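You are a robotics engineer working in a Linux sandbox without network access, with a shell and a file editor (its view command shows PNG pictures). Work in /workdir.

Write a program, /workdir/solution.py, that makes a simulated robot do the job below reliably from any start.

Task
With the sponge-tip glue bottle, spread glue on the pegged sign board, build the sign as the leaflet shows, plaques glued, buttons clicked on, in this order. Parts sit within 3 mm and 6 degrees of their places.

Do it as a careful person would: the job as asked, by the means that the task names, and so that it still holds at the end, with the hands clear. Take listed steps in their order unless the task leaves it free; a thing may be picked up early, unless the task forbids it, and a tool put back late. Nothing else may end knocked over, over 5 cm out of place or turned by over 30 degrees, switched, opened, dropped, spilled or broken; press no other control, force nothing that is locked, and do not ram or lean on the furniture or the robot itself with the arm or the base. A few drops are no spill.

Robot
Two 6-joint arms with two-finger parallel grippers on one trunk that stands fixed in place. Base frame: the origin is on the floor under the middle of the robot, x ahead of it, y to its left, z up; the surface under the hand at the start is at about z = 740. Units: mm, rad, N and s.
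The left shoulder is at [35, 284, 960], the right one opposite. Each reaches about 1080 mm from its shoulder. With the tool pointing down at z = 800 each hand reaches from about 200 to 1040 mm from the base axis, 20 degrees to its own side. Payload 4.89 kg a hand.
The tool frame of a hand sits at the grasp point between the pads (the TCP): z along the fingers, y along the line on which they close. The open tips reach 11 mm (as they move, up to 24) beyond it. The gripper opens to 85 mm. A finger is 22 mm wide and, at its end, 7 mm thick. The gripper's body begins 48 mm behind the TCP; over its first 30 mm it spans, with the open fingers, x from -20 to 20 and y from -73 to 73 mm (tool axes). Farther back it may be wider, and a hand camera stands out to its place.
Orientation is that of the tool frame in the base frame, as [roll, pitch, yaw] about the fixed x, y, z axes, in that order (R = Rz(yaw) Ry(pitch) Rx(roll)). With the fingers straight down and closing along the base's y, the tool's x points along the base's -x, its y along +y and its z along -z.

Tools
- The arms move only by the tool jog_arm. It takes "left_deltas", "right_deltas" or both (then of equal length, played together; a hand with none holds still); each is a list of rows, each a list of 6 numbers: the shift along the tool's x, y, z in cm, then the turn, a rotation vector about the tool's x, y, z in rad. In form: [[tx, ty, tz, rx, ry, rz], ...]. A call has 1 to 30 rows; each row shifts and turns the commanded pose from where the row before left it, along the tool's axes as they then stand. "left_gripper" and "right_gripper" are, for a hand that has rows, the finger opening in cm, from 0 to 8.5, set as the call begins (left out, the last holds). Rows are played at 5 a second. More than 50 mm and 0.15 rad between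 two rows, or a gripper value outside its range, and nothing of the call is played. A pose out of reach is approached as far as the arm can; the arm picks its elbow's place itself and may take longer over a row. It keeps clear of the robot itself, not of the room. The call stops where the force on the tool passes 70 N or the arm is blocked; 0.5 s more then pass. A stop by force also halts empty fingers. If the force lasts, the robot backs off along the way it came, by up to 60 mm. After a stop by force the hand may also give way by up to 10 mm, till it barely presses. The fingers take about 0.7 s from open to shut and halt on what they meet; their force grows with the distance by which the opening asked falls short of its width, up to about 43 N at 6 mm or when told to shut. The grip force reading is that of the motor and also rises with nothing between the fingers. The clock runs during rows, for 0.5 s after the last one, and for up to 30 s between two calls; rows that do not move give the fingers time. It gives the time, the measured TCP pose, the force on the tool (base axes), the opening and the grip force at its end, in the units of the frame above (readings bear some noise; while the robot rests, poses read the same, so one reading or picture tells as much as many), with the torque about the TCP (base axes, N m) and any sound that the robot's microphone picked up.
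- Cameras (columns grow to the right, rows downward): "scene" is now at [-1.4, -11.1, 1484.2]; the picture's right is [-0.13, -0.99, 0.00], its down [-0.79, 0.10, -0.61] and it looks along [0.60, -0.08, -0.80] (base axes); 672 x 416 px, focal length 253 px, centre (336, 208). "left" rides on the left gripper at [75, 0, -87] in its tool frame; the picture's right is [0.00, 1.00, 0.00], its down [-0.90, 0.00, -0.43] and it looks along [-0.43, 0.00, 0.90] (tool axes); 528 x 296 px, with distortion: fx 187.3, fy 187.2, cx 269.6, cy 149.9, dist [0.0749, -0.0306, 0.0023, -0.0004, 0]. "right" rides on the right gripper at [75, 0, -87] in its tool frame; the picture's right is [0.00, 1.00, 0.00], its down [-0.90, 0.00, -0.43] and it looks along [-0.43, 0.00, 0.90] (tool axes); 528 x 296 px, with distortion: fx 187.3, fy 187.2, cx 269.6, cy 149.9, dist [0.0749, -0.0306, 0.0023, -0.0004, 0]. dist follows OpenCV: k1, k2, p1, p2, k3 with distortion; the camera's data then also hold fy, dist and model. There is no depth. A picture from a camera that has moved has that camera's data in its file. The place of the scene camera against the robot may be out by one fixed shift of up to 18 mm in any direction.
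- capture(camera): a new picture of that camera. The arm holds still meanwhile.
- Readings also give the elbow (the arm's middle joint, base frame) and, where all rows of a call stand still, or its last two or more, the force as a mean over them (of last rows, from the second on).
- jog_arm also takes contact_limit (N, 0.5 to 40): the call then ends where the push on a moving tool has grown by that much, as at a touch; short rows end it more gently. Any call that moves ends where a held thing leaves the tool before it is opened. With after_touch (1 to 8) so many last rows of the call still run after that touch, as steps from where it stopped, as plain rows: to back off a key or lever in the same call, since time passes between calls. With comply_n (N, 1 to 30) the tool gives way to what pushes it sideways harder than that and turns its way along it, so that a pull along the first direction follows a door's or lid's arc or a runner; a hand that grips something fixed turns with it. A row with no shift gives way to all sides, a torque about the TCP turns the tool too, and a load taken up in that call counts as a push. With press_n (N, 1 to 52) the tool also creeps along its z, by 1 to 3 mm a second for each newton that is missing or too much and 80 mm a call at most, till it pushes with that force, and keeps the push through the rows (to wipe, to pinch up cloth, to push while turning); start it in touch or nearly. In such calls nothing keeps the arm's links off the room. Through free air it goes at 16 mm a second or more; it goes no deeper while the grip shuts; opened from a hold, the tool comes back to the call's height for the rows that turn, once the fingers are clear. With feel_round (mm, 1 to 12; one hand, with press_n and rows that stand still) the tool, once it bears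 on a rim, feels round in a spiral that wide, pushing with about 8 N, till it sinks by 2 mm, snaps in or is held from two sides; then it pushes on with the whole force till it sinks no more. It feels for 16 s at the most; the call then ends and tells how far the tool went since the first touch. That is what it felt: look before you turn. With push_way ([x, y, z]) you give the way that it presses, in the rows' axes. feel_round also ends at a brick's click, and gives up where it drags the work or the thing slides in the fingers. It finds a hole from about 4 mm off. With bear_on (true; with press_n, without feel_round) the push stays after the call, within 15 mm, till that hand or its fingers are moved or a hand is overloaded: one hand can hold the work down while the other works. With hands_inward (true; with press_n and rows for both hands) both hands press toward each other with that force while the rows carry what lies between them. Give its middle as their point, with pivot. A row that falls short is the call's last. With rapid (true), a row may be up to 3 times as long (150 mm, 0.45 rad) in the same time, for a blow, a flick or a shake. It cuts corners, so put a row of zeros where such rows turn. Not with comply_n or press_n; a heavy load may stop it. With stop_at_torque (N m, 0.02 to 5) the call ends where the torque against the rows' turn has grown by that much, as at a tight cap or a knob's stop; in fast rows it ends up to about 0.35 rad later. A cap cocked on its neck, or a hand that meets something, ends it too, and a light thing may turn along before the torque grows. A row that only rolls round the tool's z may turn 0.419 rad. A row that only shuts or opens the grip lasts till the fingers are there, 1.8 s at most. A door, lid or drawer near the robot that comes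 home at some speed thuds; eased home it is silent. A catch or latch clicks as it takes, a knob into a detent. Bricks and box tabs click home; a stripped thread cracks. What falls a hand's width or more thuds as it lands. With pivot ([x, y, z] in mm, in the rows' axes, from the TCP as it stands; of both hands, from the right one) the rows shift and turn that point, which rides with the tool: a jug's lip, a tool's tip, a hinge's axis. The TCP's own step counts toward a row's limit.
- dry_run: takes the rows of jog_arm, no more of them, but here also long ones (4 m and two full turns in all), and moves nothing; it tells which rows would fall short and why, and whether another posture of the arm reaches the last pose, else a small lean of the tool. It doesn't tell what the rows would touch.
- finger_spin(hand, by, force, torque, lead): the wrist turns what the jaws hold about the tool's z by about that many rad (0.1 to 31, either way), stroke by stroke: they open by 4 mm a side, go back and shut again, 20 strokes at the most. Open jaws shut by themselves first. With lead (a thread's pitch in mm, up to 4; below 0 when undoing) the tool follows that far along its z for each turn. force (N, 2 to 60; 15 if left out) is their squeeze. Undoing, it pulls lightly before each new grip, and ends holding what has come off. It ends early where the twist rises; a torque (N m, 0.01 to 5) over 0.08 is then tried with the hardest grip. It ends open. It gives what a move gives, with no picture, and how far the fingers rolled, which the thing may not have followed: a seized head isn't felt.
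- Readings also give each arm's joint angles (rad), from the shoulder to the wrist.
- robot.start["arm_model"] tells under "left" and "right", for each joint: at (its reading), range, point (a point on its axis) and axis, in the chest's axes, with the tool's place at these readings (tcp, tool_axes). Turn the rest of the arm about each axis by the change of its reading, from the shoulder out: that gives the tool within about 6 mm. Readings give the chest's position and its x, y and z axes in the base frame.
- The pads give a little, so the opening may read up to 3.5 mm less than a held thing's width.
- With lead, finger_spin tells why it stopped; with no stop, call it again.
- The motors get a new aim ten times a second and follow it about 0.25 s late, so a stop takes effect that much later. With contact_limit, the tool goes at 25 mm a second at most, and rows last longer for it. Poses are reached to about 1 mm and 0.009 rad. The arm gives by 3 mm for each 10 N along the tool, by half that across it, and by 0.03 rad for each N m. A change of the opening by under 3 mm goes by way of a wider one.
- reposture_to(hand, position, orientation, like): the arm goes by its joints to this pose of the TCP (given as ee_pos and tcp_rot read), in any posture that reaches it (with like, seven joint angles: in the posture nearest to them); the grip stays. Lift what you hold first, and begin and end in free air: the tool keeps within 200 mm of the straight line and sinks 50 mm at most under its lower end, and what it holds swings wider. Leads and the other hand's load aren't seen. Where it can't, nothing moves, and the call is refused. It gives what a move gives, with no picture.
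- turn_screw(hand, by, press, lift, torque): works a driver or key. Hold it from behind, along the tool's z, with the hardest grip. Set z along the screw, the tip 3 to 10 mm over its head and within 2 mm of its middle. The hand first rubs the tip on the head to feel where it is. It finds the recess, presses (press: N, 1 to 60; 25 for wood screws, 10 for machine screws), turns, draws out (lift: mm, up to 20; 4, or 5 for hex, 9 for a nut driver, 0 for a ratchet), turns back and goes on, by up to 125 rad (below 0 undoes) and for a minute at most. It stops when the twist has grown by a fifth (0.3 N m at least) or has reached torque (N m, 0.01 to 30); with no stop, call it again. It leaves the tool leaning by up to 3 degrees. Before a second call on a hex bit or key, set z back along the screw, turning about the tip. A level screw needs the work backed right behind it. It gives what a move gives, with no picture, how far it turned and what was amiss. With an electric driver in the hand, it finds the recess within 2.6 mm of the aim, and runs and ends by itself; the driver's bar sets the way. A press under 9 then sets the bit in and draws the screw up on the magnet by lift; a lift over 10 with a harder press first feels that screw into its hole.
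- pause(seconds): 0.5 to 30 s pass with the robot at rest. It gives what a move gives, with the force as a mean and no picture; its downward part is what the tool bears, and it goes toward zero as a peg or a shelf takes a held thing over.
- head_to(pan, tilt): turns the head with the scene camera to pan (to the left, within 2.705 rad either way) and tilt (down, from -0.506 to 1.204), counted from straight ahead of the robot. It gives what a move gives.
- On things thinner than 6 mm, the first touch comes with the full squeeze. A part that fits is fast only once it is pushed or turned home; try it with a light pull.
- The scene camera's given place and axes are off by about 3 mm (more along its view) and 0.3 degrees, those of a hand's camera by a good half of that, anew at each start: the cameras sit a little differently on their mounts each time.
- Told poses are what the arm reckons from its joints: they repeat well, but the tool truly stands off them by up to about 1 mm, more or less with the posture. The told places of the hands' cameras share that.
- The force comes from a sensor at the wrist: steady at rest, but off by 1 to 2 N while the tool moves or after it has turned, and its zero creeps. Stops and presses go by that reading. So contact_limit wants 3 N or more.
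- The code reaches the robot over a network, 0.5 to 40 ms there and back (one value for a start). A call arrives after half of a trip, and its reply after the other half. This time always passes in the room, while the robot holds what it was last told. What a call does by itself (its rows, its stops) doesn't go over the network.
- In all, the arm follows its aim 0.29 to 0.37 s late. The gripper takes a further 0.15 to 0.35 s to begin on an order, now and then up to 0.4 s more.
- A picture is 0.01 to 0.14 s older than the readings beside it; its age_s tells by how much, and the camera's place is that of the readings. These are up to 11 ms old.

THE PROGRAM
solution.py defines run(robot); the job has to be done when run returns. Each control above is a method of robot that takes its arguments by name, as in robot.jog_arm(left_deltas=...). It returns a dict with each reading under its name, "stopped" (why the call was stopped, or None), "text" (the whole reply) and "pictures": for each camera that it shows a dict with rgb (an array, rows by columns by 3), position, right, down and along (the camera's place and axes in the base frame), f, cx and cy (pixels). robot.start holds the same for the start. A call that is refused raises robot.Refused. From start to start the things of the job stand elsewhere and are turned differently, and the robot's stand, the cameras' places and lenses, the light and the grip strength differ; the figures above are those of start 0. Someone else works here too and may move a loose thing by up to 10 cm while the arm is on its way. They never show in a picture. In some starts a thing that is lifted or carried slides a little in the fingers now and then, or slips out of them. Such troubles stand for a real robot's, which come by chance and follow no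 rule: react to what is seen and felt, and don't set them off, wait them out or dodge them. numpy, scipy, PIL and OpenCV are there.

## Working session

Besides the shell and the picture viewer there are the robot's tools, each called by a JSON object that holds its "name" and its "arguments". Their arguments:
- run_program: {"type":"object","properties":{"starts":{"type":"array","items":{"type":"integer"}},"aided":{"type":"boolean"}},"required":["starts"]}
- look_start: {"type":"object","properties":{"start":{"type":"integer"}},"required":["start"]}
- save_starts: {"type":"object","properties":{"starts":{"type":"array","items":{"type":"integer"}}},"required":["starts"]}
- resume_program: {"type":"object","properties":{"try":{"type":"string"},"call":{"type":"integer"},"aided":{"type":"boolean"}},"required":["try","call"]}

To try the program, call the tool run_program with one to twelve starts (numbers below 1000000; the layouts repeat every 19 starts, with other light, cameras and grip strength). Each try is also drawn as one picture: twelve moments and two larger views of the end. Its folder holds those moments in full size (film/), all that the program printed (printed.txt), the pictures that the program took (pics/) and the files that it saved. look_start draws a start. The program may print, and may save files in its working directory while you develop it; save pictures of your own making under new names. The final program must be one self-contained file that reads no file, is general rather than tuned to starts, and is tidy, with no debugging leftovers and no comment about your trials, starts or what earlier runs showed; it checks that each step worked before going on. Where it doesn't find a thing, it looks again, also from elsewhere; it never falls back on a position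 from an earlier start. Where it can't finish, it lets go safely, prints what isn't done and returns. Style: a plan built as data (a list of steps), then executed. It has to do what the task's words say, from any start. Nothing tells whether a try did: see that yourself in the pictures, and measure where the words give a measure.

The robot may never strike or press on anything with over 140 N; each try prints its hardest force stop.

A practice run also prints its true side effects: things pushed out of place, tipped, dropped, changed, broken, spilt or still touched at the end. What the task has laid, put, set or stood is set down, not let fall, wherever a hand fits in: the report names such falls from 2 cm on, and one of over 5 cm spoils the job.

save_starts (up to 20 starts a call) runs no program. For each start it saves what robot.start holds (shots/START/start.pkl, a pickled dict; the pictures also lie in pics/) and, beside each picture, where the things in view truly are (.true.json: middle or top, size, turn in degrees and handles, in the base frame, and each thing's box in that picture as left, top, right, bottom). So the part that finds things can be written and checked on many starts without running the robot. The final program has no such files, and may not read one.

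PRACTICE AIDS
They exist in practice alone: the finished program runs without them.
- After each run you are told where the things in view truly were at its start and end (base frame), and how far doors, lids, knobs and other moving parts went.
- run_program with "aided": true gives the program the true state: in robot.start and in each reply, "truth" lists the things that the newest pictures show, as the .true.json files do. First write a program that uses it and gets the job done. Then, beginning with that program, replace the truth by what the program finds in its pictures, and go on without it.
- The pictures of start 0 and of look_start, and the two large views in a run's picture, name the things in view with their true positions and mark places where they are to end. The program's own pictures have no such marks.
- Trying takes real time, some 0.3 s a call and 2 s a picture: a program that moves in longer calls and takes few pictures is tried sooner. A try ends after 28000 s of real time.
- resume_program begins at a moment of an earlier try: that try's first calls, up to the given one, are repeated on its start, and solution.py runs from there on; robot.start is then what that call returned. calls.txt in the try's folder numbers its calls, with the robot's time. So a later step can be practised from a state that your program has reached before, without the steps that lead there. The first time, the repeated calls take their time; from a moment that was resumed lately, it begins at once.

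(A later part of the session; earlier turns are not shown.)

```bash
cd /workdir && for d in runs/025_*; do echo $d; grep -n "put on button 4" -A45 $d/trace.txt | cut -c1-200; done; cat dev/hooks2.py dev/resume.py dev/mkresume.py
```

```text
runs/025_start150
403:STEP put on button 4 of 4
404- DO slide_out
405-   . 941.20 r 10 {'rapid': True} 85.00 at [ 207.66 -144.58  851.32] err [0.36 0.72 0.95 1.   3.38 0.57] F [1.5, 0.4, -0.9] w 85.10  
406-   . 943.20 r 6 {'rapid': True} 85.00 at [ 267.16 -139.68  850.52] err [-0.45  0.1   0.15 -1.   -1.5  -0.66] F [0.8, 0.1, -0.3] w 85.10  
407-   . 945.40 r 7 {'rapid': True} 14 at [ 213.06 -203.98  871.22] err [ 0.45 -0.2   0.17 -3.    3.37  0.56] F [0.8, 0.0, -0.8] w 14.10  
408-   . 949.30 r 16 {'contact_limit': 6} None at [ 212.76 -204.18  796.12] err [-0.3  -0.2   0.65 -1.   -0.    0.  ] F [-0.2, -0.1, 0.1] w 14.10  
409- refit button [85, 86, 87] True [1.08 1.08 1.   0.71 1.   0.71 1.13] col 1.00 moved [  0.05  -0.07   0.22  16.45 -31.37  -0.84] z 747.00 tilt 3.45 0.00
410-   . 951.20 r 1 {} 0 at [ 212.76 -204.18  796.22] err [ 0.   0.   0.1  2.   0.  -0. ] F [-0.3, 0.1, 0.1] w 0.00  
411-   . 953.40 r 9 {'contact_limit': 4} None at [ 212.76 -204.18  779.82] err [ 0.   -0.    9.09 -0.   -0.   -0.  ] F [0.4, 0.0, 0.7] w 0.00 stopped in row 8 (right hand): TOUCH 
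412-   . 958.90 r 24 {'press_n': 4.5} None at [ 212.76 -138.68  779.82] err [ 0.15  0.1   0.   -4.    1.5  -0.75] F [0.3, -1.7, 3.4] w 0.00  
413-   . 960.20 r 3 {} None at [ 212.66 -138.98  813.62] err [-0.1 -0.3 -1.2  3.   0.   2. ] F [0.1, -0.2, -0.6] w 0.00  
414- DO find_again
415-   . 962.90 r 10 {'rapid': True} 85.00 at [223.76 -96.58 902.62] err [ 0.33  0.07  0.06  3.4  -5.99  4.37] F [-1.6, -0.5, 0.2] w 85.10  
416-   . 964.50 r 4 {'rapid': True} 85.00 at [ 332.56 -177.58  902.62] err [-0.87 -0.93  0.06  3.38  2.99 -4.83] F [-1.8, -0.1, 0.7] w 85.10  
417- choose right [ 213.47 -137.81  746.71] merit 6.43 hold [ 0.    0.   19.75] w 16 tilt 0.14 room 5.85
418-   . 968.10 r 6 {'rapid': True} 85.00 at [233.76 -63.08 860.72] err [ 0.08 -0.4  -0.81 -2.85 -2.67 -0.01] F [-0.3, -0.5, 0.7] w 85.10  
419-   . 969.90 r 5 {'rapid': True} 85.00 at [ 288.36 -157.68  867.92] err [-0.32  0.26 -0.16 -0.22  1.16 -0.01] F [0.0, 0.1, 0.8] w 85.10  
420- refit button [90, 91] True [1.   1.06 0.96 0.8  0.96 0.8  1.11] col 1.00 moved [ 0.23  0.    0.29 -1.47 -1.87 -0.08] z 747.00 tilt 1.15 0.00
421- choose right [ 213.7  -137.81  747.  ] merit 6.46 hold [ 0.    0.   19.75] w 16 tilt 0.00 room 5.92
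422-   . 973.60 r 8 {'rapid': True} 21.92 at [ 213.96 -137.38  826.32] err [ 0.26  0.43  0.33 -0.49  2.03  0.07] F [-0.6, -0.5, 1.7] w 22.10  
423-   . 975.70 r 7 {'contact_limit': 6} None at [ 214.16 -137.48  795.82] err [ 0.2  -0.1   0.25 -0.   -0.   -0.  ] F [0.1, 0.0, -0.5] w 22.10  
424- refit button [90, 91, 92] True [1.01 1.02 0.9  0.73 0.9  0.73 1.06] col 1.00 moved [-0.08  0.01 -0.    0.   -0.   -0.22] z 747.00 tilt 1.72 0.00
425-   . 978.40 r 6 {} None at [ 213.96 -137.78  791.02] err [ 0.34  0.01 -0.8  -1.65  3.67  2.29] F [0.2, 0.2, -0.7] w 22.10   settle x1
426-   . 980.50 r 7 {'contact_limit': 6} None at [ 213.86 -137.78  766.82] err [-0.1   0.    0.07 -0.   -0.   -0.  ] F [-0.4, 0.3, 0.6] w 22.10  
427-   . 981.80 r 1 {} 0 at [ 213.76 -137.78  766.92] err [-0.1  0.   0.1 -0.  -0.  -0. ] F [-0.3, 0.2, 0.8] w 15.70  
428-   . 982.90 r 2 {} None at [ 213.86 -137.78  777.02] err [ 0.1 -0.   0.1 -0.  -0.  -0. ] F [0.0, 0.1, -0.4] w 15.70  
429-   . 984.50 r 4 {'rapid': True} None at [ 239.26 -117.58  821.92] err [-0.45 -0.42 -0.7  -0.64 -6.12 -3.14] F [0.3, -0.3, -0.4] w 15.70  
430- load button 93 [0.33 0.52] change [ -1.    -0.57   2.88 -28.71 -49.36   0.32] loose [ -1.    -0.57   2.88 -28.71 -49.36   0.32]
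431- board 93 0.63 0.17 [-0.11  0.08  6.14]
432-   . 986.60 r 6 {} None at [ 239.46 -116.88  814.92] err [-0.08 -0.04  0.92  3.74  1.77  2.91] F [0.1, -0.3, 0.0] w 15.70   settle x1
433-   . 988.50 r 6 {'contact_limit': 5} None at [ 239.26 -116.98  808.32] err [-0.2 -0.1  0.9 -0.   0.  -0. ] F [0.4, 0.2, -0.2] w 15.70  
434-   . 989.80 r 3 {'contact_limit': 6} None at [ 239.56 -116.18  802.42] err [ 0.3   0.8  -0.08 -0.    0.   -0.  ] F [-0.4, 0.7, 0.4] w 15.70  
435-   . 991.70 r 6 {'press_n': 20} None at [ 240.26 -116.08  800.02] err [ 0.7   0.1  -2.4   1.01 -1.73  0.  ] F [-4.1, -3.1, 21.3] w 15.70  {'heard': 'snap'}
436-   . 993.90 r 1 {} 21.70 at [ 240.16 -116.18  799.92] err [-0.1  -0.1  -0.1  -1.01  1.73 -0.  ] F [-0.4, 0.0, 0.2] w 22.10  
437-   . 995.20 r 3 {} None at [ 239.76 -117.18  828.32] err [-0.4  -1.   -6.6   1.01 -1.73  0.  ] F [-0.3, 0.1, -0.7] w 22.10  
438-   . 996.30 r 2 {} None at [ 239.66 -115.58  835.22] err [-0.5   0.6   0.3   1.01 -1.73 -0.  ] F [-0.2, 0.1, -0.6] w 22.10  
439- board 94 0.67 0.22 [ 0.04 -0.56 -2.97]
440- seat button [0.98 1.02] by touch [ 0.9   1.01 -3.48]
441-STEP take the hands away
442-   . 999.80 r 12 {'rapid': True} None at [ 480.96 -364.08 1290.12] err [ 0.96  1.02  0.12 -8.59  4.   -0.58] F [-1.9, 0.3, 0.0] w 22.10  
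K6 = np.array([1, 1, 1, 1e3, 1e3, 1e3])
MAXSET = 4
def wrapm(cls, name, after=None, before=None):
    f = getattr(cls, name)
    def g(self, *a, **k):
        b = before(self, *a) if before else None
        r = f(self, *a, **k)
        if after: after(self, r, b, *a)
        return r
    setattr(cls, name, g)
FITS = []
_fit = fit
def fit(*a, **k):
    r = _fit(*a, **k); FITS.append(r); return r
_identify = identify
def identify(*a, **k):
    n = len(FITS); r = _identify(*a, **k); del FITS[n:]; FITS.append(Fit(r.pose, r.score, r.seen, r.colour)); return r
def state(j): return dict(board=j.board, mounted=[(t.kind.name, t.pose) for t in j.mounted], loose=[(t.kind.name, t.pose) for t in j.loose], leaflet=j.leaflet and j.leaflet.pose, middle=j.middle)
def _sv(j, r, b, *a):
    LOG.append(('survey', dict(state(j), mats=j.mats, views=(b, nviews()))))
    note('SURVEY', b, nviews(), 'board', place_of(j.board), 'leaf', place_of(j.leaflet.pose), j.leaflet.score, '; '.join(f'{t.kind.name} {t.score:.2f}' + (f' {np.rint(place_of(t.pose))} t{np.degrees(tilt_of(t.pose)):.0f}' if t.kind in (BUTTON, BOTTLE, SNOWFLAKE) or t.score < .5 else '') for t in j.loose), 'N', len(j.loose) + len(j.mounted))
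def nviews(): return sum(e[0] == 'view' for e in LOG)
wrapm(Workplace, 'survey', _sv, lambda *a: nviews())
def _rf(j, r, b, thing, views):
    LOG.append(('refit', dict(kind=thing.kind.name, before=b[0], after=thing.pose, ok=r, views=[v.index for v in views])))
    f = FITS[b[1]:]
    note(' refit', thing.kind.name, [v.index for v in views], r, np.array([x.score for x in f]), 'col', f[0].colour, 'moved', offset(b[0], thing.pose) * K6, 'z', thing.pose[2, 3], 'tilt', np.degrees(tilt_of(f[0].pose)), np.degrees(tilt_of(thing.pose)))
wrapm(Handling, 'refit', _rf, lambda j, t, v: (t.pose, len(FITS)))
wrapm(Handling, 'best_grasp', lambda j, g, b, *a: g and note(' choose', g.arm.hand, place_of(g.thing.pose), 'merit', g.merit, 'hold', place_of(g.hold), 'w', g.width, 'tilt', 180 - np.degrees(tilt_of(g.thing.pose @ g.hold)), 'room', clearance(g.thing.pose @ g.hold, g.width, j.around(g.thing.pose, g.thing))))
def _ll(j, v, b, arm):
    LOG.append(('load', dict(state(j), kind=arm.held.kind.name, before=b[0], after=arm.held.pose, view=v.index)))
    note(' load', arm.held.kind.name, v.index, np.array([x.score for x in FITS[b[1]:]]), 'change', offset(b[0], arm.held.pose) * K6, 'loose', offset(b[0], inv(arm.pose) @ FITS[-1].pose) * K6)
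wrapm(Handling, 'look_at_load', _ll, lambda j, arm: (arm.held.pose, len(FITS)))
wrapm(Job, 'follow_board', lambda j, r, b, v: note(' board', v.index, FITS[-1].score, FITS[-1].seen, (offset(b, j.board) * K6)[[0, 1, 5]]), lambda j, v: j.board)
def _cs(j, r, b, arm, part, place):
    LOG.append(('seat', dict(state(j), view=nviews() - 1)))
    note(' seat', part.kind.name, np.array([f.score for f in FITS[-2:]]), 'by touch', offset(j.board @ place, part.pose)[:3])
wrapm(Job, 'check_seat', _cs, lambda *a: len(FITS))
class TooMany(Exception): pass
NSET = [0]
def _si(self, text):
    Exception.__init__(self, text); NSET[0] += 1
    note('SETBACK', text, 'view', nviews() - 1, np.array([f.score for f in FITS[-3:]]), [f.name for f in traceback.extract_stack()[-6:-1] if f.name != 'g'])
    if NSET[0] > MAXSET: raise TooMany(text)
Setback.__init__ = _si
_execute = execute
def execute(job, step, *a):
    global JOB
    JOB = job; note('STEP', step.text); LOG.append(('step', dict(state(job), text=step.text, glued_at=dict(job.glued_at), bottle_home=job.bottle_home, mats=job.mats, mounts={a.hand: a.mount for a in job.arms}))); r = _execute(job, step, *a); dump(); return r
_run = run
def run(robot):
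    try: _run(robot)
    except TooMany as e: print('too many setbacks', e)
    except Exception: note(traceback.format_exc()); print('crash')
    LOG.append(('end', state(JOB))); print('setbacks', NSET[0]); dump()
wrapm(Job, 'glue_share', lambda j, r, b, v, y: note(' glue', v.index, y, r))

_settle = Arm.settle
def _settle2(self, goal, points, *a):
    n = len(TRACE); _settle(self, goal, points, *a); k = len(TRACE) - n; last = TRACE[-1]; del TRACE[n:]; TRACE.append(last + f' settle x{k}')
Arm.settle = _settle2
SEEN = []
def _truth(self, v, b):
    for t in LOG[-1][1]['truth'] or ():
        c = np.array(t['centre'])
        if not any(n == t['name'] and norm(c - p) < 4 for n, p in SEEN):
            SEEN.append((t['name'], c))
            if JOB.surveys and any(w in t['name'] for w in ('glue','pegged','gingham','drilled','rail','gold','cup','stand')) and not any(norm(c[:2] - x.pose[:2, 3]) < 4 for x in JOB.loose + JOB.on_board() + [Thing(BOARD, JOB.board)] + [Thing(a.held.kind, a.pose @ a.held.pose) for a in JOB.arms if a.held]):
                note('TRUTH surprise', v.index, t['name'], c, t['yaw'], t['tilt'])
wrapm(Arm, 'look', _truth)

for _n in ('slide_out','put_aside','find_again'): wrapm(Handling,_n,None,lambda j,*a,_n=_n: note(' DO',_n))
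for _n in ('tip_over','tamp'): wrapm(Job,_n,None,lambda j,*a,_n=_n: note(' DO',_n))
wrapm(Job,'sticks',lambda j,r,b,*a: note(' sticks',r))
wrapm(Job,'roll_over',None,lambda j,*a: note(' DO roll_over'))
wrapm(Job,'__init__',lambda j,r,b,robot: LOG.append(('model',dict(arm_model=robot.start['arm_model']))))
wrapm(Arm,'correct',lambda a,r,b,by: note(' bias',a.hand,by))
wrapm(Arm,'would_reach',lambda a,r,b,poses: r or note(' DRY no',a.hand,place_of(poses[-1]),a.ease(poses[-1],14),a.ease(poses[-1])))

import base64
STATE=pickle.loads(base64.b64decode(b'gASVUBIAAAAAAAB9lCiMBm1vdW50c5R9lCiMBGxlZnSUjBZudW1weS5fY29yZS5tdWx0aWFycmF5lIwMX3JlY29uc3RydWN0lJOUjAVudW1weZSMB25kYXJyYXmUk5RLAIWUQwFilIeUUpQoSwFLBEsEhpRoB4wFZHR5cGWUk5SMAmY4lImIh5RSlChLA4wBPJROTk5K/////0r/////SwB0lGKJQ4BXfnRV/P/vPwSuCyndbFo/q7TCTQEAT78BANMxxtvhP9aHDLnSdVq/OnkC5/f/7z8zto7yo4Ziv7puBk03M9G/Fbk8nmDhTj+FNNoX1oliP13U57L5/+8/dTQVAW6ECkAAAAAAAAAAAAAAAAAAAAAAAAAAAAAAAAAAAAAAAADwP5R0lGKMBXJpZ2h0lGgGaAlLAIWUaAuHlFKUKEsBSwRLBIaUaBOJQ4Ay90MJ+v/vP8Kcos4zw2K/a6Uop/3HRT/eEqHA/hLHv7LddiRgxWI/WRNQ7/f/7z+YQ5VpNZlZv+R59CqalPg/tcqYf/OpRb8W5ewPlJ9ZP3/FHPr8/+8/61xwpR2q9b8AAAAAAAAAAAAAAAAAAAAAAAAAAAAAAAAAAAAAAADwP5R0lGJ1jAVib2FyZJRoBmgJSwCFlGgLh5RSlChLAUsESwSGlGgTiUOA09wTtCWqeL+S62b62f/vPwAAAAAAAAAAikQXf/Xtd0CS62b62f/vv9PcE7Qlqni/AAAAAAAAAADP6svqEj9GwAAAAAAAAAAAAAAAAAAAAAD+///////vP5qZmZmZjYdAAAAAAAAAAAAAAAAAAAAAAAAAAAAAAAAAAAAAAAAA8D+UdJRijAdtb3VudGVklF2UKIwGcGxhcXVllGgGaAlLAIWUaAuHlFKUKEsBSwRLBIaUaBOJQ4AAAAAAAADwvwdcFDMmpqG8AAAAAAAAAAAAAAAAAAAAAAdcFDMmpqE8AAAAAAAA8L8AAAAAAAAAAAAAAAAAgFdAAAAAAAAAAAAAAAAAAAAAAAAAAAAAAPA/AAAAAAAAEEAAAAAAAAAAAAAAAAAAAAAAAAAAAAAAAAAAAAAAAADwP5R0lGKGlGgoaAZoCUsAhZRoC4eUUpQoSwFLBEsEhpRoE4lDgAAAAAAAAPA/AAAAAAAAAAAAAAAAAAAAAAAAAAAAAAAAAAAAAAAAAAAAAAAAAADwPwAAAAAAAAAAAAAAAAAAAAAAAAAAAAAAAAAAAAAAAAAAAAAAAAAA8D8AAAAAAAAQQAAAAAAAAAAAAAAAAAAAAAAAAAAAAAAAAAAAAAAAAPA/lHSUYoaUZYwFbG9vc2WUXZQojAlsb25nIHJhaWyUaAZoCUsAhZRoC4eUUpQoSwFLBEsEhpRoE4lDgDygs1I/qMC/+lCii1a6778IVPdWMMIVv3Er+yvpOnpAL3vGKTa67z/3UPg7MqjAvwwgtwBD0XY/G1kQnVttecA30Otp6qp2vxnI/AHbDkU//Nnsc9//7z/vXNSskZ2HQAAAAAAAAAAAAAAAAAAAAAAAAAAAAAAAAAAAAAAAAPA/lHSUYoaUaDloBmgJSwCFlGgLh5RSlChLAUsESwSGlGgTiUOAOR9jDL0B5T5HECzw7//vv4GR8I/iB3A//8+5KpGseEC4cz2FH//vP74OfD5kxQi/FQjK7d32jb9Pasv3vD12wEJCIrXn9o0/Vt2DcpkHcD/eJJl1D//vPyrAO/DQoodAAAAAAAAAAAAAAAAAAAAAAAAAAAAAAAAAAAAAAAAA8D+UdJRihpSMCnNob3J0IHJhaWyUaAZoCUsAhZRoC4eUUpQoSwFLBEsEhpRoE4lDgCbL5ZL//e8/TK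LgZUp1lr+VAMNUkZ5mP4FjIxpTzYBAaP1H+GJ5lj+ZDR8I5P3vP6Z3Cg6nmXe/ZHHtDzU/dMD9qX1uEZRlv+SP9mi413c/j7vSMdX/7z/vYCnv4qCHQAAAAAAAAAAAAAAAAAAAAAAAAAAAAAAAAAAAAAAAAPA/lHSUYoaUaEhoBmgJSwCFlGgLh5RSlChLAUsESwSGlGgTiUOAUf0rxfb/7z8Lq7VLRkBoP13dlh1wwSk/2eoHm4WKc0ANrGUMiEBovwMHK2b2/+8/43ZT1sWCRD+m1++ijB9zwBv8ckc7gym/+4j0LKGHRL8uKXaM///vPxkOiHCznodAAAAAAAAAAAAAAAAAAAAAAAAAAAAAAAAAAAAAAAAA8D+UdJRihpRoKGgGaAlLAIWUaAuHlFKUKEsBSwRLBIaUaBOJQ4DKlrdPCTXQPyoWz5Zpxe6/jn9GMaQXu78XLj+QMM1sQFOCQJJr8u4/+Y88VlFI0D83p6VvmhlkP8u7U1hh5nVAbiaUNpgnmT8Lw6lAIFy6v/FoUaj40e8/Y89rFBRhh0AAAAAAAAAAAAAAAAAAAAAAAAAAAAAAAAAAAAAAAADwP5R0lGKGlIwFcmVkIEiUaAZoCUsAhZRoC4eUUpQoSwFLBEsEhpRoE4lDgHB3CmHfUsQ/dJSVDweY77+D839rjmRsvyPXWBmYnX5AJnrbVBGY7z+imq83A1PEP2DmgnF7Q1C/duZ0tO+TVEAQCrcO5BJZP3WV/YnNvWq/kEThXvL/7z8op1bZ4XqHQAAAAAAAAAAAAAAAAAAAAAAAAAAAAAAAAAAAAAAAAPA/lHSUYoaUaF5oBmgJSwCFlGgLh5RSlChLAUsESwSGlGgTiUOAXZt4klD97z8Iiz9CyxGaPzy8KUF5MWY/Lu4UvpwKdEDEMfxZ7xWavyaDJ9oWUO8/AbEP7GMuyj+XuDrJrV13QABFLEMH8WQ/gUCha3Quyr99+INExlLvP2sbdc54dIdAAAAAAAAAAAAAAAAAAAAAAAAAAAAAAAAAAAAAAAAA8D+UdJRihpSMBXJlZCBPlGgGaAlLAIWUaAuHlFKUKEsBSwRLBIaUaBOJQ4BPLDWzJdXhv80ZuPINkuq/cLb5/AewYr9jG1gnXlt5QJqjyjThkeo/zUKpntLU4b9lbGhwkduCvwm0IfdSUVZAwwGtnAkcej//qrPJncZ8vy+3WqOh/+8/AeU1P2F7h0AAAAAAAAAAAAAAAAAAAAAAAAAAAAAAAAAAAAAAAADwP5R0lGKGlGhtaAZoCUsAhZRoC4eUUpQoSwFLBEsEhpRoE4lDgNGRNIY4se8/ugTSFNCkwb+u0SjiH0GIP7RoLeqQ7H9AQMVsoCqlwT/+5AvbybHvP7j2z8efLhm/bD5mnd2IaEDeO7/e5v6Hv1BlxCmcTlw/su6Q6mz/7z+ZpzheK3uHQAAAAAAAAAAAAAAAAAAAAAAAAAAAAAAAAAAAAAAAAPA/lHSUYoaUjAdncmVlbiBIlGgGaAlLAIWUaAuHlFKUKEsBSwRLBIaUaBOJQ4BQQW1opuLdvzDXBfPtS+y/nD5ZftmXcT9vUWmsdntzQDWx+JeeS+w/k2pWQvni3b/Bw0+n68CAv0RBiRWdmltAC9zpkyjsgj/zlzXDyQ33vrGpfXum/+8/JU77Y9B5h0AAAAAAAAAAAAAAAAAAAAAAAAAAAAAAAAAAAAAAAADwP5R0lGKGlIwHZ3JlZW4gT5RoBmgJSwCFlGgLh5RSlChLAUsESwSGlGgTiUOAKXTSm3NFzT+hoSkJ2ibvv/fX6mCcs3C/MpgzAskscECpxWDb4SbvPylE0tnqRM0/0AVClZnMcD9JK69Bk8toQP/CoG/VEWm/qKHa68IZdL86SGjt3P/vP0ioox9dfYdAAAAAAAAAAAAAAAAAAAAAAAAAAAAAAAAAAAAAAAAA8D+UdJRihpSMDGJvdHRsZSBzdGFuZJRoBmgJSwCFlGgLh5RSlChLAUsESwSGlGgTiUOAFclKDlz/7z+v+Ry9O8QbPwnLadtRm4m/Lnfe0f1sd0BFWUOGmY4fP7PcuImo/u8/sUKyShSIkj/vPLrW6IBowBv0QUtAm4k/UaPeWxqIkr8W1QqYBP7vP5mIzX53v4dAAAAAAAAAAAAAAAAAAAAAAAAAAAAAAAAAAAAAAAAA8D+UdJRihpSMCXNub3dmbGFrZZRoBmgJSwCFlGgLh5RSlChLAUsESwSGlGgTiUOA6z3YUbTE6z+uiVKKesffv8Oizj+FK5W/g2uh8TvXc0CWylhcNcLfP0YG8TWLxus/ZMNJyyVZk7+Zx2slwG1+wISKyFqO+5s/OFoyUlMjeT+D3sZQyfzvP5iYjCjcSYdAAAAAAAAAAAAAAAAAAAAAAAAAAAAAAA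AAAAAAAAAA8D+UdJRihpRolGgGaAlLAIWUaAuHlFKUKEsBSwRLBIaUaBOJQ4AZm6jSWtzvPzmz7C/kvre/YYezccxJgj8Bqbv+OY6AQAQGPgVVorU/OFCHnp0N7j+InPQ/fk7VP60htXLJc2PAR8lUqcIapL+geZY2ZSrVvxRZPoZaLO4/EqpvOMNqh0AAAAAAAAAAAAAAAAAAAAAAAAAAAAAAAAAAAAAAAADwP5R0lGKGlIwGYnV0dG9ulGgGaAlLAIWUaAuHlFKUKEsBSwRLBIaUaBOJQ4DbaiGBvv/vP6yAaACA2xC/fG2ArGkvgD/i0s97JTdpQMC0jDLxMxG/PEGqmOT+7z9ggcQTetWQP0ERPoU540zA6JxDOGgvgL/oqz1tetWQv1+7yxmj/u8/dug6xmdXh0AAAAAAAAAAAAAAAAAAAAAAAAAAAAAAAAAAAAAAAADwP5R0lGKGlGijaAZoCU< truncated 603860 characters >FAgUBhQQPdEKNswBCbe4H5T4dA0+6FZzFAgUCEj4G6/EFswPl3B4P5T4dAcJpSDTFAgUCm3f+X6OBrwOJUk4T5T4dADUYfszBAgUDKK3511H9rwMwxH4b5T4dAqvHrWDBAgUDsefxSwB5rwLUOq4f5T4dASJ24/i9AgUAOyHowrL1qwJ7rNon5T4dA5UiFpC9AgUAyFvkNmFxqwIjIwor5T4dAgvRRSi9AgUBTZHfrg/tpwHGlToz5T4dAH6Ae8C5AgUB2svXIb5ppwFqC2o35T4dAvEvrlS5AgUCYAHSmWzlpwENfZo/5T4dAWve3Oy5AgUC7TvKDR9howC088pD5T4dA96KE4S1AgUDenHBhM3dowBYZfpL5T4dAlE5Rhy1AgUAA6+4+HxZowP/1CZT5T4dAMfodLS1AgUAjOW0cC7VnwOnSlZX5T4dAzqXq0ixAgUBGh+v59lNnwNKvIZf5T4dAbFG3eCxAgUBo1WnX4vJmwLuMrZj5T4dACf2DHixAgUCLI+i0zpFmwKVpOZr5T4dApqhQxCtAgUCucWaSujBmwI5GxZv5T4dAQ1QdaitAgUDQv+Rvps9lwHcjUZ35T4dA4P/pDytAgUDyDWNNkm5lwGAA3Z75T4dAfqu2tSpAgUAVXOEqfg1lwErdaKD5T4dAG1eDWypAgUA4ql8IaqxkwDO69KH5T4dAuAJQASpAgUBa+N3lVUtkwByXgKP5T4dAVa4cpylAgUB9RlzDQepjwAZ0DKX5T4dANkXmYIFYgUCwDTEtINV6wEf2RSH5T4dA0/CyBoFYgUDCNPAblqR6wDDT0SL5T4dAcJx/rIBYgUDTW68KDHR6wBmwXST5T4dADkhMUoBYgUDkgm75gUN6wAKN6SX5T4dAq/MY+H9YgUD2qS3o9xJ6wOxpdSf5T4dASJ/lnX9YgUAG0ezWbeJ5wNVGASn5T4dA5UqyQ39YgUAY+KvF47F5wL4jjSr5T4dAgvZ+6X5YgUApH2u0WYF5wKgAGSz5T4dAIKJLj35YgUA6Riqjz1B5wJHdpC35T4dAvU0YNX5YgUBMbemRRSB5wHq6MC/5T4dAWvnk2n1YgUBdlKiAu+94wGSXvDD5T4dA96SxgH1YgUBuu2dvMb94wE10SDL5T4dAlFB+Jn1YgUCA4iZep454wDZR1DP5T4dAMvxKzHxYgUCRCeZMHV54wB8uYDX5T4dAz6cXcnxYgUCiMKU7ky14wAkL7Db5T4dAbFPkF3xYgUC0V2QqCf13wPLndzj5T4dACf+wvXtYgUDFfiMZf8x3wNvEAzr5T4dApqp9Y3tYgUDWpeIH9Zt3wMWhjzv5T4dARFZKCXtYgUDozKH2amt3wK5+Gz35T4dA4QEXr3pYgUD582Dl4Dp3wJdbpz75T4dAfq3jVHpYgUAKGyDUVgp3wIA4M0D5T4dAG1mw+nlYgUAcQt/CzNl2wGoVv0H5T4dAuAR9oHlYgUAtaZ6xQql2wFPySkP5T4dAVrBJRnlYgUA+kF2guHh2wDzP1kT5T4dA81sW7HhYgUBQtxyPLkh2wCasYkb5T4dAkAfjkXhYgUBh3tt9pBd2wA+J7kf5T4dALbOvN3hYgUByBZtsGud1wPhlekn5T4dAyl583XdYgUCELFpbkLZ1wOJCBkv5T4dAaApJg3dYgUCVUxlKBoZ1wMsfkkz5T4dABbYVKXdYgUCmetg4fFV1wLT8HU75T4dAomHiznZYgUC3oZcn8iR1wJ3ZqU/5T4dAPw2vdHZYgUDJyFYWaPR0wIe2NVH5T4dA3Lh7GnZYgUDa7xUF3sN0wHCTwVL5T4dAemRIwHVYgUDrFtXzU5N0wFlwTVT5T4dAFxAVZnVYgUD9PZTiyWJ0wENN2VX5T4dAtLvhC3VYgUA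OZVPRPzJ0wCwqZVf5T4dAUWeusXRYgUAfjBLAtQF0wBUH8Vj5T4dA7hJ7V3RYgUAws9GuK9FzwP/jfFr5T4dAjL5H/XNYgUBC2pCdoaBzwOjACFz5T4dAKWoUo3NYgUBTAVCMF3BzwNGdlF35T4dAxhXhSHNYgUBlKA97jT9zwLp6IF/5T4dAY8Gt7nJYgUB2T85pAw9zwKRXrGD5T4dAAG16lHJYgUCHdo1Yed5ywI00OGL5T4dAnhhHOnJYgUCYnUxH761ywHYRxGP5T4dAO8QT4HFYgUCqxAs2ZX1ywGDuT2X5T4dA2G/ghXFYgUC768ok20xywEnL22b5T4dAdRutK3FYgUDMEooTURxywDKoZ2j5T4dAEsd50XBYgUDeOUkCx+txwBuF82n5T4dAsHJGd3BYgUDvYAjxPLtxwAVif2v5T4dATR4THXBYgUAAiMffsopxwO4+C235T4dA6snfwm9YgUASr4bOKFpxwNcbl275T4dAh3WsaG9YgUAj1kW9nilxwMH4InD5T4dAJCF5Dm9YgUA0/QSsFPlwwKrVrnH5T4dAwsxFtG5YgUBGJMSaishwwJOyOnP5T4dAX3gSWm5YgUBXS4OJAJhwwH2PxnT5T4dA/CPf/21YgUBockJ4dmdwwGZsUnb5T4dAmc+rpW1YgUB5mQFn7DZwwE9J3nf5T4dANnt4S21YgUCLwMBVYgZwwDgmann5T4dA1CZF8WxYgUA4z/+IsKtvwCID9nr5T4dAcdIRl2xYgUBaHX5mnEpvwAvggXz5T4dADn7ePGxYgUB9a/xDiOluwPS8DX75T4dAqymr4mtYgUCguXohdIhuwN6ZmX/5T4dASNV3iGtYgUDDB/n+XyduwMd2JYH5T4dA5oBELmtYgUDlVXfcS8ZtwLBTsYL5T4dAgywR1GpYgUAIpPW5N2VtwJowPYT5T4dAINjdeWpYgUAr8nOXIwRtwIMNyYX5T4dAvYOqH2pYgUBOQPJ0D6NswGzqVIf5T4dAWi93xWlYgUBwjnBS+0FswFXH4Ij5T4dA+NpDa2lYgUCT3O4v5+BrwD+kbIr5T4dAlYYQEWlYgUC2Km0N039rwCiB+Iv5T4dAMjLdtmhYgUDYeOvqvh5rwBFehI35T4dAz92pXGhYgUD7xmnIqr1qwPs6EI/5T4dAbIl2AmhYgUAeFeilllxqwOQXnJD5T4dACjVDqGdYgUA/Y2aDgvtpwM30J5L5T4dAp+APTmdYgUBiseRgbpppwLbRs5P5T4dARIzc82ZYgUCE/2I+WjlpwKCuP5X5T4dA4TepmWZYgUCoTeEbRthowImLy5b5T4dAfuN1P2ZYgUDKm1/5MXdowHJoV5j5T4dAHI9C5WVYgUDs6d3WHRZowFxF45n5T4dAuToPi2VYgUAQOFy0CbVnwEUib5v5T4dAVubbMGVYgUAyhtqR9VNnwC7/+pz5T4dA85Go1mRYgUBU1Fhv4fJmwBjchp75T4dAkD11fGRYgUB4ItdMzZFmwAG5EqD5T4dALulBImRYgUCacFUquTBmwOqVnqH5T4dAy5QOyGNYgUC8vtMHpc9lwNNyKqP5T4dAaEDbbWNYgUDeDFLlkG5lwL1PtqT5T4dABeynE2NYgUABW9DCfA1lwKYsQqb5T4dAopd0uWJYgUAkqU6gaKxkwI8Jzqf5T4dAQENBX2JYgUBG98x9VEtkwHnmWan5T4dA3e4NBWJYgUBpRUtbQOpjwGLD5ar5T4dAvoXXvrlwgUAmjSh5H9V6wKNFHyf5T4dAWzGkZLlwgUA4tOdnlaR6wIwiqyj5T4dA+NxwCrlwgUBJ26ZWC3R6wHX/Nir5T4dAlYg9sLhwgUBaAmZFgUN6wF/cwiv5T4dAMjQKVrhwgUBsKSU09xJ6wEi5Ti35T4dA0N/W+7dwgUB9UOQibeJ5wDGW2i75T4dAbYujobdwgUCOd6MR47F5wBtzZjD5T4dACjdwR7dwgUCfnmIAWYF5wARQ8jH5T4dAp+I87bZwgUCxxSHvzlB5wO0sfjP5T4dARI4Jk7ZwgUDC7ODdRCB5wNcJCjX5T4dA4jnWOLZwgUDUE6DMuu94wMDmlTb5T4dAf+Wi3rVwgUDkOl+7ML94wKnDITj5T4dAHJFvhLVwgUD2YR6qpo54wJKgrTn5T4dAuTw8KrVwgUAHid2YHF54wHx9OTv5T4dAVugI0LRwgUAYsJyHki14wGVaxTz5T4dA9JPVdbRwgUAq11t2CP13wE43UT75T4dAkT+iG7RwgUA7/hplfsx3wDgU3T/5T4dALutuwbNwgUBMJdpT9Jt3wCHxaEH5T4dAy5Y7Z7NwgUBeTJlCamt3wArO9EL5T4dAaEIIDbNwgUBvc1gx4Dp3wPSqgET5T4dABu7UsrJwgUC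AmhcgVgp3wN2HDEb5T4dAo5mhWLJwgUCSwdYOzNl2wMZkmEf5T4dAQEVu/rFwgUCj6JX9Qal2wK9BJEn5T4dA3fA6pLFwgUC0D1Xst3h2wJkesEr5T4dAepwHSrFwgUDGNhTbLUh2wIL7O0z5T4dAGEjU77BwgUDXXdPJoxd2wGvYx035T4dAtfOglbBwgUDohJK4Ged1wFW1U0/5T4dAUp9tO7BwgUD6q1Gnj7Z1wD6S31D5T4dA70o64a9wgUAL0xCWBYZ1wCdva1L5T4dAjPYGh69wgUAc+s+Ee1V1wBBM91P5T4dAKqLTLK9wgUAuIY9z8SR1wPoog1X5T4dAx02g0q5wgUA/SE5iZ/R0wOMFD1f5T4dAZPlseK5wgUBQbw1R3cN0wMzimlj5T4dAAaU5Hq5wgUBilsw/U5N0wLa/Jlr5T4dAnlAGxK1wgUBzvYsuyWJ0wJ+cslv5T4dAPPzSaa1wgUCE5EodPzJ0wIh5Pl35T4dA2aefD61wgUCWCwoMtQF0wHJWyl75T4dAdlNstaxwgUCnMsn6KtFzwFszVmD5T4dAE/84W6xwgUC4WYjpoKBzwEQQ4mH5T4dAsKoFAaxwgUDJgEfYFnBzwC3tbWP5T4dATlbSpqtwgUDbpwbHjD9zwBfK+WT5T4dA6wGfTKtwgUDszsW1Ag9zwACnhWb5T4dAiK1r8qpwgUD99YSkeN5ywOmDEWj5T4dAJVk4mKpwgUAOHUST7q1ywNNgnWn5T4dAwgQFPqpwgUAgRAOCZH1ywLw9KWv5T4dAYLDR46lwgUAxa8Jw2kxywKUatWz5T4dA/VueialwgUBCkoFfUBxywI/3QG75T4dAmgdrL6lwgUBUuUBOxutxwHjUzG/5T4dAN7M31ahwgUBl4P88PLtxwGGxWHH5T4dA1F4Ee6hwgUB2B78rsopxwEqO5HL5T4dAcgrRIKhwgUCILn4aKFpxwDRrcHT5T4dAD7adxqdwgUCZVT0JnilxwB1I/HX5T4dArGFqbKdwgUCqfPz3E/lwwAYliHf5T4dASQ03EqdwgUC8o7vmichwwPABFHn5T4dA5rgDuKZwgUDNynrV/5dwwNnen3r5T4dAhGTQXaZwgUDf8TnEdWdwwMK7K3z5T4dAIRCdA6ZwgUDvGPmy6zZwwKuYt335T4dAvrtpqaVwgUABQLihYQZwwJV1Q3/5T4dAW2c2T6VwgUAkzu4gr6tvwH5Sz4D5T4dA+BID9aRwgUBHHG3+mkpvwGcvW4L5T4dAlr7PmqRwgUBqauvbhuluwFEM54P5T4dAM2qcQKRwgUCMuGm5cohuwDrpcoX5T4dA0BVp5qNwgUCvBuiWXiduwCPG/ob5T4dAbcE1jKNwgUDSVGZ0SsZtwA2jioj5T4dACm0CMqNwgUD0ouRRNmVtwPZ/For5T4dAqBjP16JwgUAX8WIvIgRtwN9coov5T4dARcSbfaJwgUA6P+EMDqNswMg5Lo35T4dA4m9oI6JwgUBcjV/q+UFswLIWuo75T4dAfxs1yaFwgUB/293H5eBrwJvzRZD5T4dAHMcBb6FwgUCiKVyl0X9rwITQ0ZH5T4dAunLOFKFwgUDEd9qCvR5rwG6tXZP5T4dAVx6buqBwgUDnxVhgqb1qwFeK6ZT5T4dA9MlnYKBwgUAKFNc9lVxqwEBndZb5T4dAkXU0BqBwgUAsYlUbgftpwCpEAZj5T4dALiEBrJ9wgUBOsNP4bJppwBMhjZn5T4dAzMzNUZ9wgUBx/lHWWDlpwPz9GJv5T4dAaXia955wgUCUTNCzRNhowOXapJz5T4dABiRnnZ5wgUC2mk6RMHdowM+3MJ75T4dAo88zQ55wgUDZ6MxuHBZowLiUvJ/5T4dAQHsA6Z1wgUD8NktMCLVnwKFxSKH5T4dA3ibNjp1wgUAehckp9FNnwItO1KL5T4dAe9KZNJ1wgUBB00cH4PJmwHQrYKT5T4dAGH5m2pxwgUBkIcbky5FmwF0I7KX5T4dAtSkzgJxwgUCGb0TCtzBmwEbld6f5T4dAUtX/JZxwgUCpvcKfo89lwDDCA6n5T4dA8IDMy5twgUDKC0F9j25lwBmfj6r5T4dAjSyZcZtwgUDuWb9aew1lwAJ8G6z5T4dAKthlF5twgUAQqD04Z6xkwOxYp635T4dAx4MyvZpwgUAz9rsVU0tkwNU1M6/5T4dAZC//YppwgUBVRDrzPupjwL4Sv7D5T4dARcbIHPKIgUCcDCDFHtV6wP+U+Cz5T4dA4nGVwvGIgUCuM9+zlKR6wOhxhC75T4dAgB1iaPGIgUC/Wp6iCnR6wNJOEDD5T4dAHckuDvGIgUDQgV2RgEN6wLsrnDH5T4dAunT7s/CIgUDiqByA9hJ6wKQIKDP5T4dAVyDIWfCIgUD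zz9tubOJ5wI7lszT5T4dA9MuU/++IgUAE95pd4rF5wHfCPzb5T4dAkndhpe+IgUAWHlpMWIF5wGCfyzf5T4dALyMuS++IgUAnRRk7zlB5wEp8Vzn5T4dAzM768O6IgUA4bNgpRCB5wDNZ4zr5T4dAaXrHlu6IgUBKk5cYuu94wBw2bzz5T4dABiaUPO6IgUBaulYHML94wAUT+z35T4dApNFg4u2IgUBs4RX2pY54wO/vhj/5T4dAQX0tiO2IgUB9CNXkG154wNjMEkH5T4dA3ij6Le2IgUCOL5TTkS14wMGpnkL5T4dAe9TG0+yIgUCgVlPCB/13wKuGKkT5T4dAGICTeeyIgUCxfRKxfcx3wJRjtkX5T4dAtitgH+yIgUDDpNGf85t3wH1AQkf5T4dAU9csxeuIgUDUy5COaWt3wGcdzkj5T4dA8IL5auuIgUDl8k993zp3wFD6WUr5T4dAjS7GEOuIgUD3GQ9sVQp3wDnX5Uv5T4dAKtqStuqIgUAIQc5ay9l2wCK0cU35T4dAyIVfXOqIgUAZaI1JQal2wAyR/U75T4dAZTEsAuqIgUAqj0w4t3h2wPVtiVD5T4dAAt34p+mIgUA8tgsnLUh2wN5KFVL5T4dAn4jFTemIgUBN3coVoxd2wMgnoVP5T4dAPDSS8+iIgUBeBIoEGed1wLEELVX5T4dA2t9emeiIgUBwK0nzjrZ1wJrhuFb5T4dAd4srP+iIgUCBUgjiBIZ1wIS+RFj5T4dAFDf45OeIgUCSecfQelV1wG2b0Fn5T4dAseLEiueIgUCkoIa/8CR1wFZ4XFv5T4dATo6RMOeIgUC1x0WuZvR0wD9V6Fz5T4dA7Dle1uaIgUDG7gSd3MN0wCkydF75T4dAieUqfOaIgUDYFcSLUpN0wBIPAGD5T4dAJpH3IeaIgUDpPIN6yGJ0wPvri2H5T4dAwzzEx+WIgUD6Y0JpPjJ0wOXIF2P5T4dAYOiQbeWIgUAMiwFYtAF0wM6lo2T5T4dA/pNdE+WIgUAdssBGKtFzwLeCL2b5T4dAmz8queSIgUAu2X81oKBzwKBfu2f5T4dAOOv2XuSIgUA/AD8kFnBzwIo8R2n5T4dA1ZbDBOSIgUBRJ/4SjD9zwHMZ02r5T4dAckKQquOIgUBiTr0BAg9zwFz2Xmz5T4dAEO5cUOOIgUBzdXzwd95ywEbT6m35T4dArZkp9uKIgUCFnDvf7a1ywC+wdm/5T4dASkX2m+KIgUCWw/rNY31ywBiNAnH5T4dA5/DCQeKIgUCn6rm82UxywAJqjnL5T4dAhJyP5+GIgUC5EXmrTxxywOtGGnT5T4dAIkhcjeGIgUDKODiaxetxwNQjpnX5T4dAv/MoM+GIgUDbX/eIO7txwL0AMnf5T4dAXJ/12OCIgUDthrZ3sYpxwKfdvXj5T4dA+UrCfuCIgUD+rXVmJ1pxwJC6SXr5T4dAlvaOJOCIgUAP1TRVnSlxwHmX1Xv5T4dANKJbyt+IgUAh/PNDE/lwwGN0YX35T4dA0U0ocN+IgUAyI7MyichwwExR7X75T4dAbvn0Fd+IgUBDSnIh/5dwwDUueYD5T4dAC6XBu96IgUBVcTEQdWdwwB8LBYL5T4dAqFCOYd6IgUBmmPD+6jZwwAjokIP5T4dARvxaB96IgUB3v6/tYAZwwPHEHIX5T4dA46cnrd2IgUAQzd24ratvwNqhqIb5T4dAgFP0Ut2IgUAzG1yWmUpvwMR+NIj5T4dAHf/A+NyIgUBWadpzheluwK1bwIn5T4dAuqqNntyIgUB4t1hRcYhuwJY4TIv5T4dAWFZaRNyIgUCbBdcuXSduwIAV2Iz5T4dA9QEn6tuIgUC+U1UMScZtwGnyY475T4dAkq3zj9uIgUDgodPpNGVtwFLP74/5T4dAL1nANduIgUAD8FHHIARtwDuse5H5T4dAzASN29qIgUAmPtCkDKNswCWJB5P5T4dAarBZgdqIgUBIjE6C+EFswA5mk5T5T4dAB1wmJ9qIgUBr2sxf5OBrwPdCH5b5T4dApAfzzNmIgUCOKEs90H9rwOEfq5f5T4dAQbO/ctmIgUCwdskavB5rwMr8Npn5T4dA3l6MGNmIgUDTxEf4p71qwLPZwpr5T4dAfApZvtiIgUD2EsbVk1xqwJ22Tpz5T4dAGbYlZNiIgUAYYUSzf/tpwIaT2p35T4dAtmHyCdiIgUA6r8KQa5ppwG9wZp/5T4dAUw2/r9eIgUBd/UBuVzlpwFhN8qD5T4dA8LiLVdeIgUCAS79LQ9howEIqfqL5T4dAjmRY+9aIgUCimT0pL3dowCsHCqT5T4dAKxAlodaIgUDF57sGGxZowBTklaX5T4dAyLvxRtaIgUDoNTrkBrVnwP7AIaf5T4dAZWe+7NWIgUA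KhLjB8lNnwOedraj5T4dAAhOLktWIgUAt0jaf3vJmwNB6Oar5T4dAoL5XONWIgUBQILV8ypFmwLpXxav5T4dAPWok3tSIgUBybjNatjBmwKM0Ua35T4dA2hXxg9SIgUCVvLE3os9lwIwR3a75T4dAd8G9KdSIgUC3CjAVjm5lwHXuaLD5T4dAFG2Kz9OIgUDaWK7yeQ1lwF/L9LH5T4dAshhXddOIgUD8pizQZaxkwEiogLP5T4dAT8QjG9OIgUAf9aqtUUtkwDGFDLX5T4dA7G/wwNKIgUBCQymLPepjwBtimLb5T4dAlZIHAAAAAAAAlHSUYowFdmlld3OUSwRLHIaUjAR2aWV3lEs3jARiaWFzlH2UKIwFcmlnaHSUaAZoCUsAhZRoC4eUUpQoSwFLA4WUaBCMAmY4lImIh5RSlChLA2gUTk5OSv////9K/////0sAdJRiiUMYPQrXo3A98r8K16NwPQrHvwrXo3A9Cse/lHSUYowEbGVmdJRoBmgJSwCFlGgLh5RSlChLAUsDhZRo9IlDGHsUrkfhevS/PQrXo3A94r9xPQrXo3Ddv5R0lGJ1jAlhcm1fbW9kZWyUfZQojARsZWZ0lH2UKIwCYXSUXZQoRz/RbN8ma6SURz/AOAiFCb+cRwAAAAAAAAAARz/6fh2nsLOSRz/8h/y5I6KcRz/5IUJv5xioRz/ReFcpsoDxZYwFcmFuZ2WUXZQoXZQoR8AHvIn0Cih4R0AHvIn0Cih4ZV2UKEe/+odp7CzkZUc//0a86FM7EGVdlChHAAAAAAAAAABHAAAAAAAAAABlXZQoRz+h37k4m1IAR0AG5hKDkELZZV2UKEe/8m5Dqnm7rkdAEw8an752yWVdlChHwAe8ifQKKHhHQAe8ifQKKHhlXZQoR8AIb0SRKYiQR0AIb0SRKYiQZWWMBXBvaW50lF2UKF2UKEdATgAAAAAAAEdAekAAAAAAAEcAAAAAAAAAAGVdlChHQDbmZmZmZmZHQHHxmZmZmZpHAAAAAAAAAABlXZQoR0A25mZmZmZmR0Bx8ZmZmZmaRwAAAAAAAAAAZV2UKEdAW3MzMzMzM0dAeOzMzMzMzUdAelmZmZmZmmVdlChHQH3wAAAAAABHQHJ8zMzMzM1HQHUzMzMzMzNlXZQoR0B7zMzMzMzNR0BlrMzMzMzNR0B1MzMzMzMzZV2UKEdAgOmZmZmZmkdAYlAAAAAAAEdAbemZmZmZmmVljARheGlzlF2UKF2UKEcAAAAAAAAAAEcAAAAAAAAAAEe/8AAAAAAAAGVdlChHP9E1qFh5PdlHP+7SiM5wOvtHAAAAAAAAAABlXZQoRwAAAAAAAAAARwAAAAAAAAAARwAAAAAAAAAAZV2UKEc/0TWoWHk92Uc/7tKIznA6+0cAAAAAAAAAAGVdlChHv9E1qFh5PdlHv+7SiM5wOvtHAAAAAAAAAABlXZQoRz/u0ojOcDr7R7/RNahYeT3ZRz9KNuLrHEMtZV2UKEe/RvAGjbi6x0c/M6kqMFUyYUc/8AAAAAAAAGVljAZzbGlkZXOUXZQoiYmJiYmJiWWMA3RjcJRdlChHQIDqZmZmZmZHQGJQAAAAAABHQFhTMzMzMzNljAl0b29sX2F4ZXOUXZQoXZQoR7/wAAAAAAAAR79G8AaNuLrHR79G8AaNuLrHZV2UKEe/RvAGjbi6x0c/8AAAAAAAAEe/M6kqMFUyYWVdlChHP0bwBo24usdHvzOpKjBVMmFHv/AAAAAAAABlZXWMBXJpZ2h0lH2UKGoDAQAAXZQoR7/Udp7CzkZKRz/Km3vx6OYIRwAAAAAAAAAARz/39EkSmIj4Rz/7SHVPN3W4Rz/5If8uSOinR7/Udp7CzkZKZWoFAQAAXZQoXZQoR8AHvIn0Cih4R0AHvIn0Cih4ZV2UKEe/+odp7CzkZUc//0a86FM7EGVdlChHAAAAAAAAAABHAAAAAAAAAABlXZQoRz+h37k4m1IAR0AG5hKDkELZZV2UKEe/8m5Dqnm7rkdAEw8an752yWVdlChHwAe8ifQKKHhHQAe8ifQKKHhlXZQoR8AIb0SRKYiQR0AIb0SRKYiQZWVqDgEAAF2UKF2UKEdATgAAAAAAAEfAekAAAAAAAEcAAAAAAAAAAGVdlChHQFnZmZmZmZpHwHIQAAAAAABHAAAAAAAAAABlXZQoR0BZ2ZmZmZmaR8ByEAAAAAAARwAAAAAAAAAAZV2UKEdAYjAAAAAAAEfAe45mZmZmZkdAefzMzMzMzWVdlChHQIASZmZmZmZHwIGYAAAAAABHQHa2ZmZmZmZlXZQoR0CBUZmZmZmaR8B7qAAAAAAAR0B2tmZmZmZmZV2UKEdAhEjMzMzMzUfAfZ5mZmZmZkdAcHZmZmZmZmVlahcBAAB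dlChdlChHAAAAAAAAAABHAAAAAAAAAABHP/AAAAAAAABlXZQoRz/UHX2/SH/MRz/uYKpkwvg4RwAAAAAAAAAAZV2UKEcAAAAAAAAAAEcAAAAAAAAAAEcAAAAAAAAAAGVdlChHP9Qdfb9If8xHP+5gqmTC+DhHAAAAAAAAAABlXZQoR7/UHX2/SH/MR7/uYKpkwvg4RwAAAAAAAAAAZV2UKEe/7mCqZML4OEc/1B19v0h/zEe/Kjbi6xxDLWVdlChHPyo24uscQy1Hvxo24uscQy1Hv/AAAAAAAABlZWogAQAAXZQoiYmJiYmJiWVqIgEAAF2UKEdAhEmZmZmZmkfAfZ5mZmZmZkdAXlmZmZmZmmVqJAEAAF2UKF2UKEe/8AAAAAAAAEc/Gjbi6xxDLUe/Kjbi6xxDLWVdlChHPxo24uscQy1HP/AAAAAAAABHvxo24uscQy1lXZQoRz8qNuLrHEMtR78aNuLrHEMtR7/wAAAAAAAAZWV1dXUu'))
_init=Job.__init__
def _init2(j,robot):
    robot.start['arm_model']=STATE['arm_model']; _init(j,robot); K={k.name:k for k in LOOSE_KINDS}
    j.board,j.middle,j.mats=STATE['board'],STATE['middle'],STATE['mats']; j.leaflet=Thing(LEAFLET,STATE['leaflet']); j.surveys=1
    j.loose=[Thing(K[n],p) for n,p in STATE['loose']]; j.mounted=[Thing(K[n],p) for n,p in STATE['mounted']]
    for p in j.mounted: j.sign+=p.kind.shape.placed(p.pose)
    for a in j.arms: a.mount=STATE['mounts'][a.hand]; a.correct(STATE['bias'].get(a.hand,np.zeros(3)))
    j.left.wall=j.middle[1]+600; j.glued_at=STATE.get('glued_at',j.glued_at); j.bottle_home=STATE.get('bottle_home')
Job.__init__=_init2
_plan=make_plan
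def make_plan():
    p=_plan(); return p[[s.text for s in p].index(STATE['text']):]
"""mkresume.py RUN 'step text' : writes dev/resume.py, prints the call to resume at"""
import sys,glob,pickle,base64,re,numpy as np
d=glob.glob(f'/workdir/runs/{sys.argv[1]}*')[0]; text=sys.argv[2]
L=pickle.load(open(d+'/log.pkl','rb')); T=open(d+'/trace.txt').read().split('\n')
i=[n for n,l in enumerate(T) if l.startswith('STEP') and text in l][0]
t=float([l for l in T[:i] if l.startswith('   .')][-1].split()[1])
calls=[l.split() for l in open(d+'/calls.txt')]
call=max(int(c[0]) for c in calls if c[0].isdigit() and float(c[1])<=t+.01 and c[3]!='capture')
S={'mounts':{}}
for k,e in L:
    if k=='view':
        if not np.allclose(e['mount'],np.eye(4)): S['mounts'][e['hand']]=e['mount']
    elif k in('survey','seat','step'):
        S.update(e)
        if k=='step' and text in e['text']: break
        if '009' in d and k=='seat' and len(e['mounted'])==sum(l.startswith(' seat') for l in T[:i]): break
S['bias']={l.split()[1]:np.array(l[l.index('[')+1:l.index(']')].split(),float) for l in T if l.startswith(' bias')}
n=int(re.search(r'start(\d+)',d).group(1))
S['arm_model']=dict(L).get('model',{}).get('arm_model') or pickle.load(open(f'/workdir/shots/{n%19}/start.pkl','rb'))['arm_model']; S['text']=T[i][5:]
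open('/workdir/dev/resume.py','w').write(f'''
import base64
STATE=pickle.loads(base64.b64decode({base64.b64encode(pickle.dumps(S))!r}))
_init=Job.__init__
def _init2(j,robot):
    robot.start['arm_model']=STATE['arm_model']; _init(j,robot); K={{k.name:k for k in LOOSE_KINDS}}
    j.board,j.middle,j.mats=STATE['board'],STATE['middle'],STATE['mats']; j.leaflet=Thing(LEAFLET,STATE['leaflet']); j.surveys=1
    j.loose=[Thing(K[n],p) for n,p in STATE['loose']]; j.mounted=[Thing(K[n],p) for n,p in STATE['mounted']]
    for p in j.mounted: j.sign+=p.kind.shape.placed(p.pose)
    for a in j.arms: a.mount=STATE['mounts'][a.hand]; a.correct(STATE['bias'].get(a.hand,np.zeros(3)))
    j.left.wall=j.middle[1]+600; j.glued_at=STATE.get('glued_at',j.glued_at); j.bottle_home=STATE.get('bottle_home')
Job.__init__=_init2
_plan=make_plan
def make_plan():
    p=_plan(); return p[[s.text for s in p].index(STATE['text']):]
''')
print(d.split('/')[-1],'call',call,S['text'],len(S['mounted']),len(S['loose']))
```

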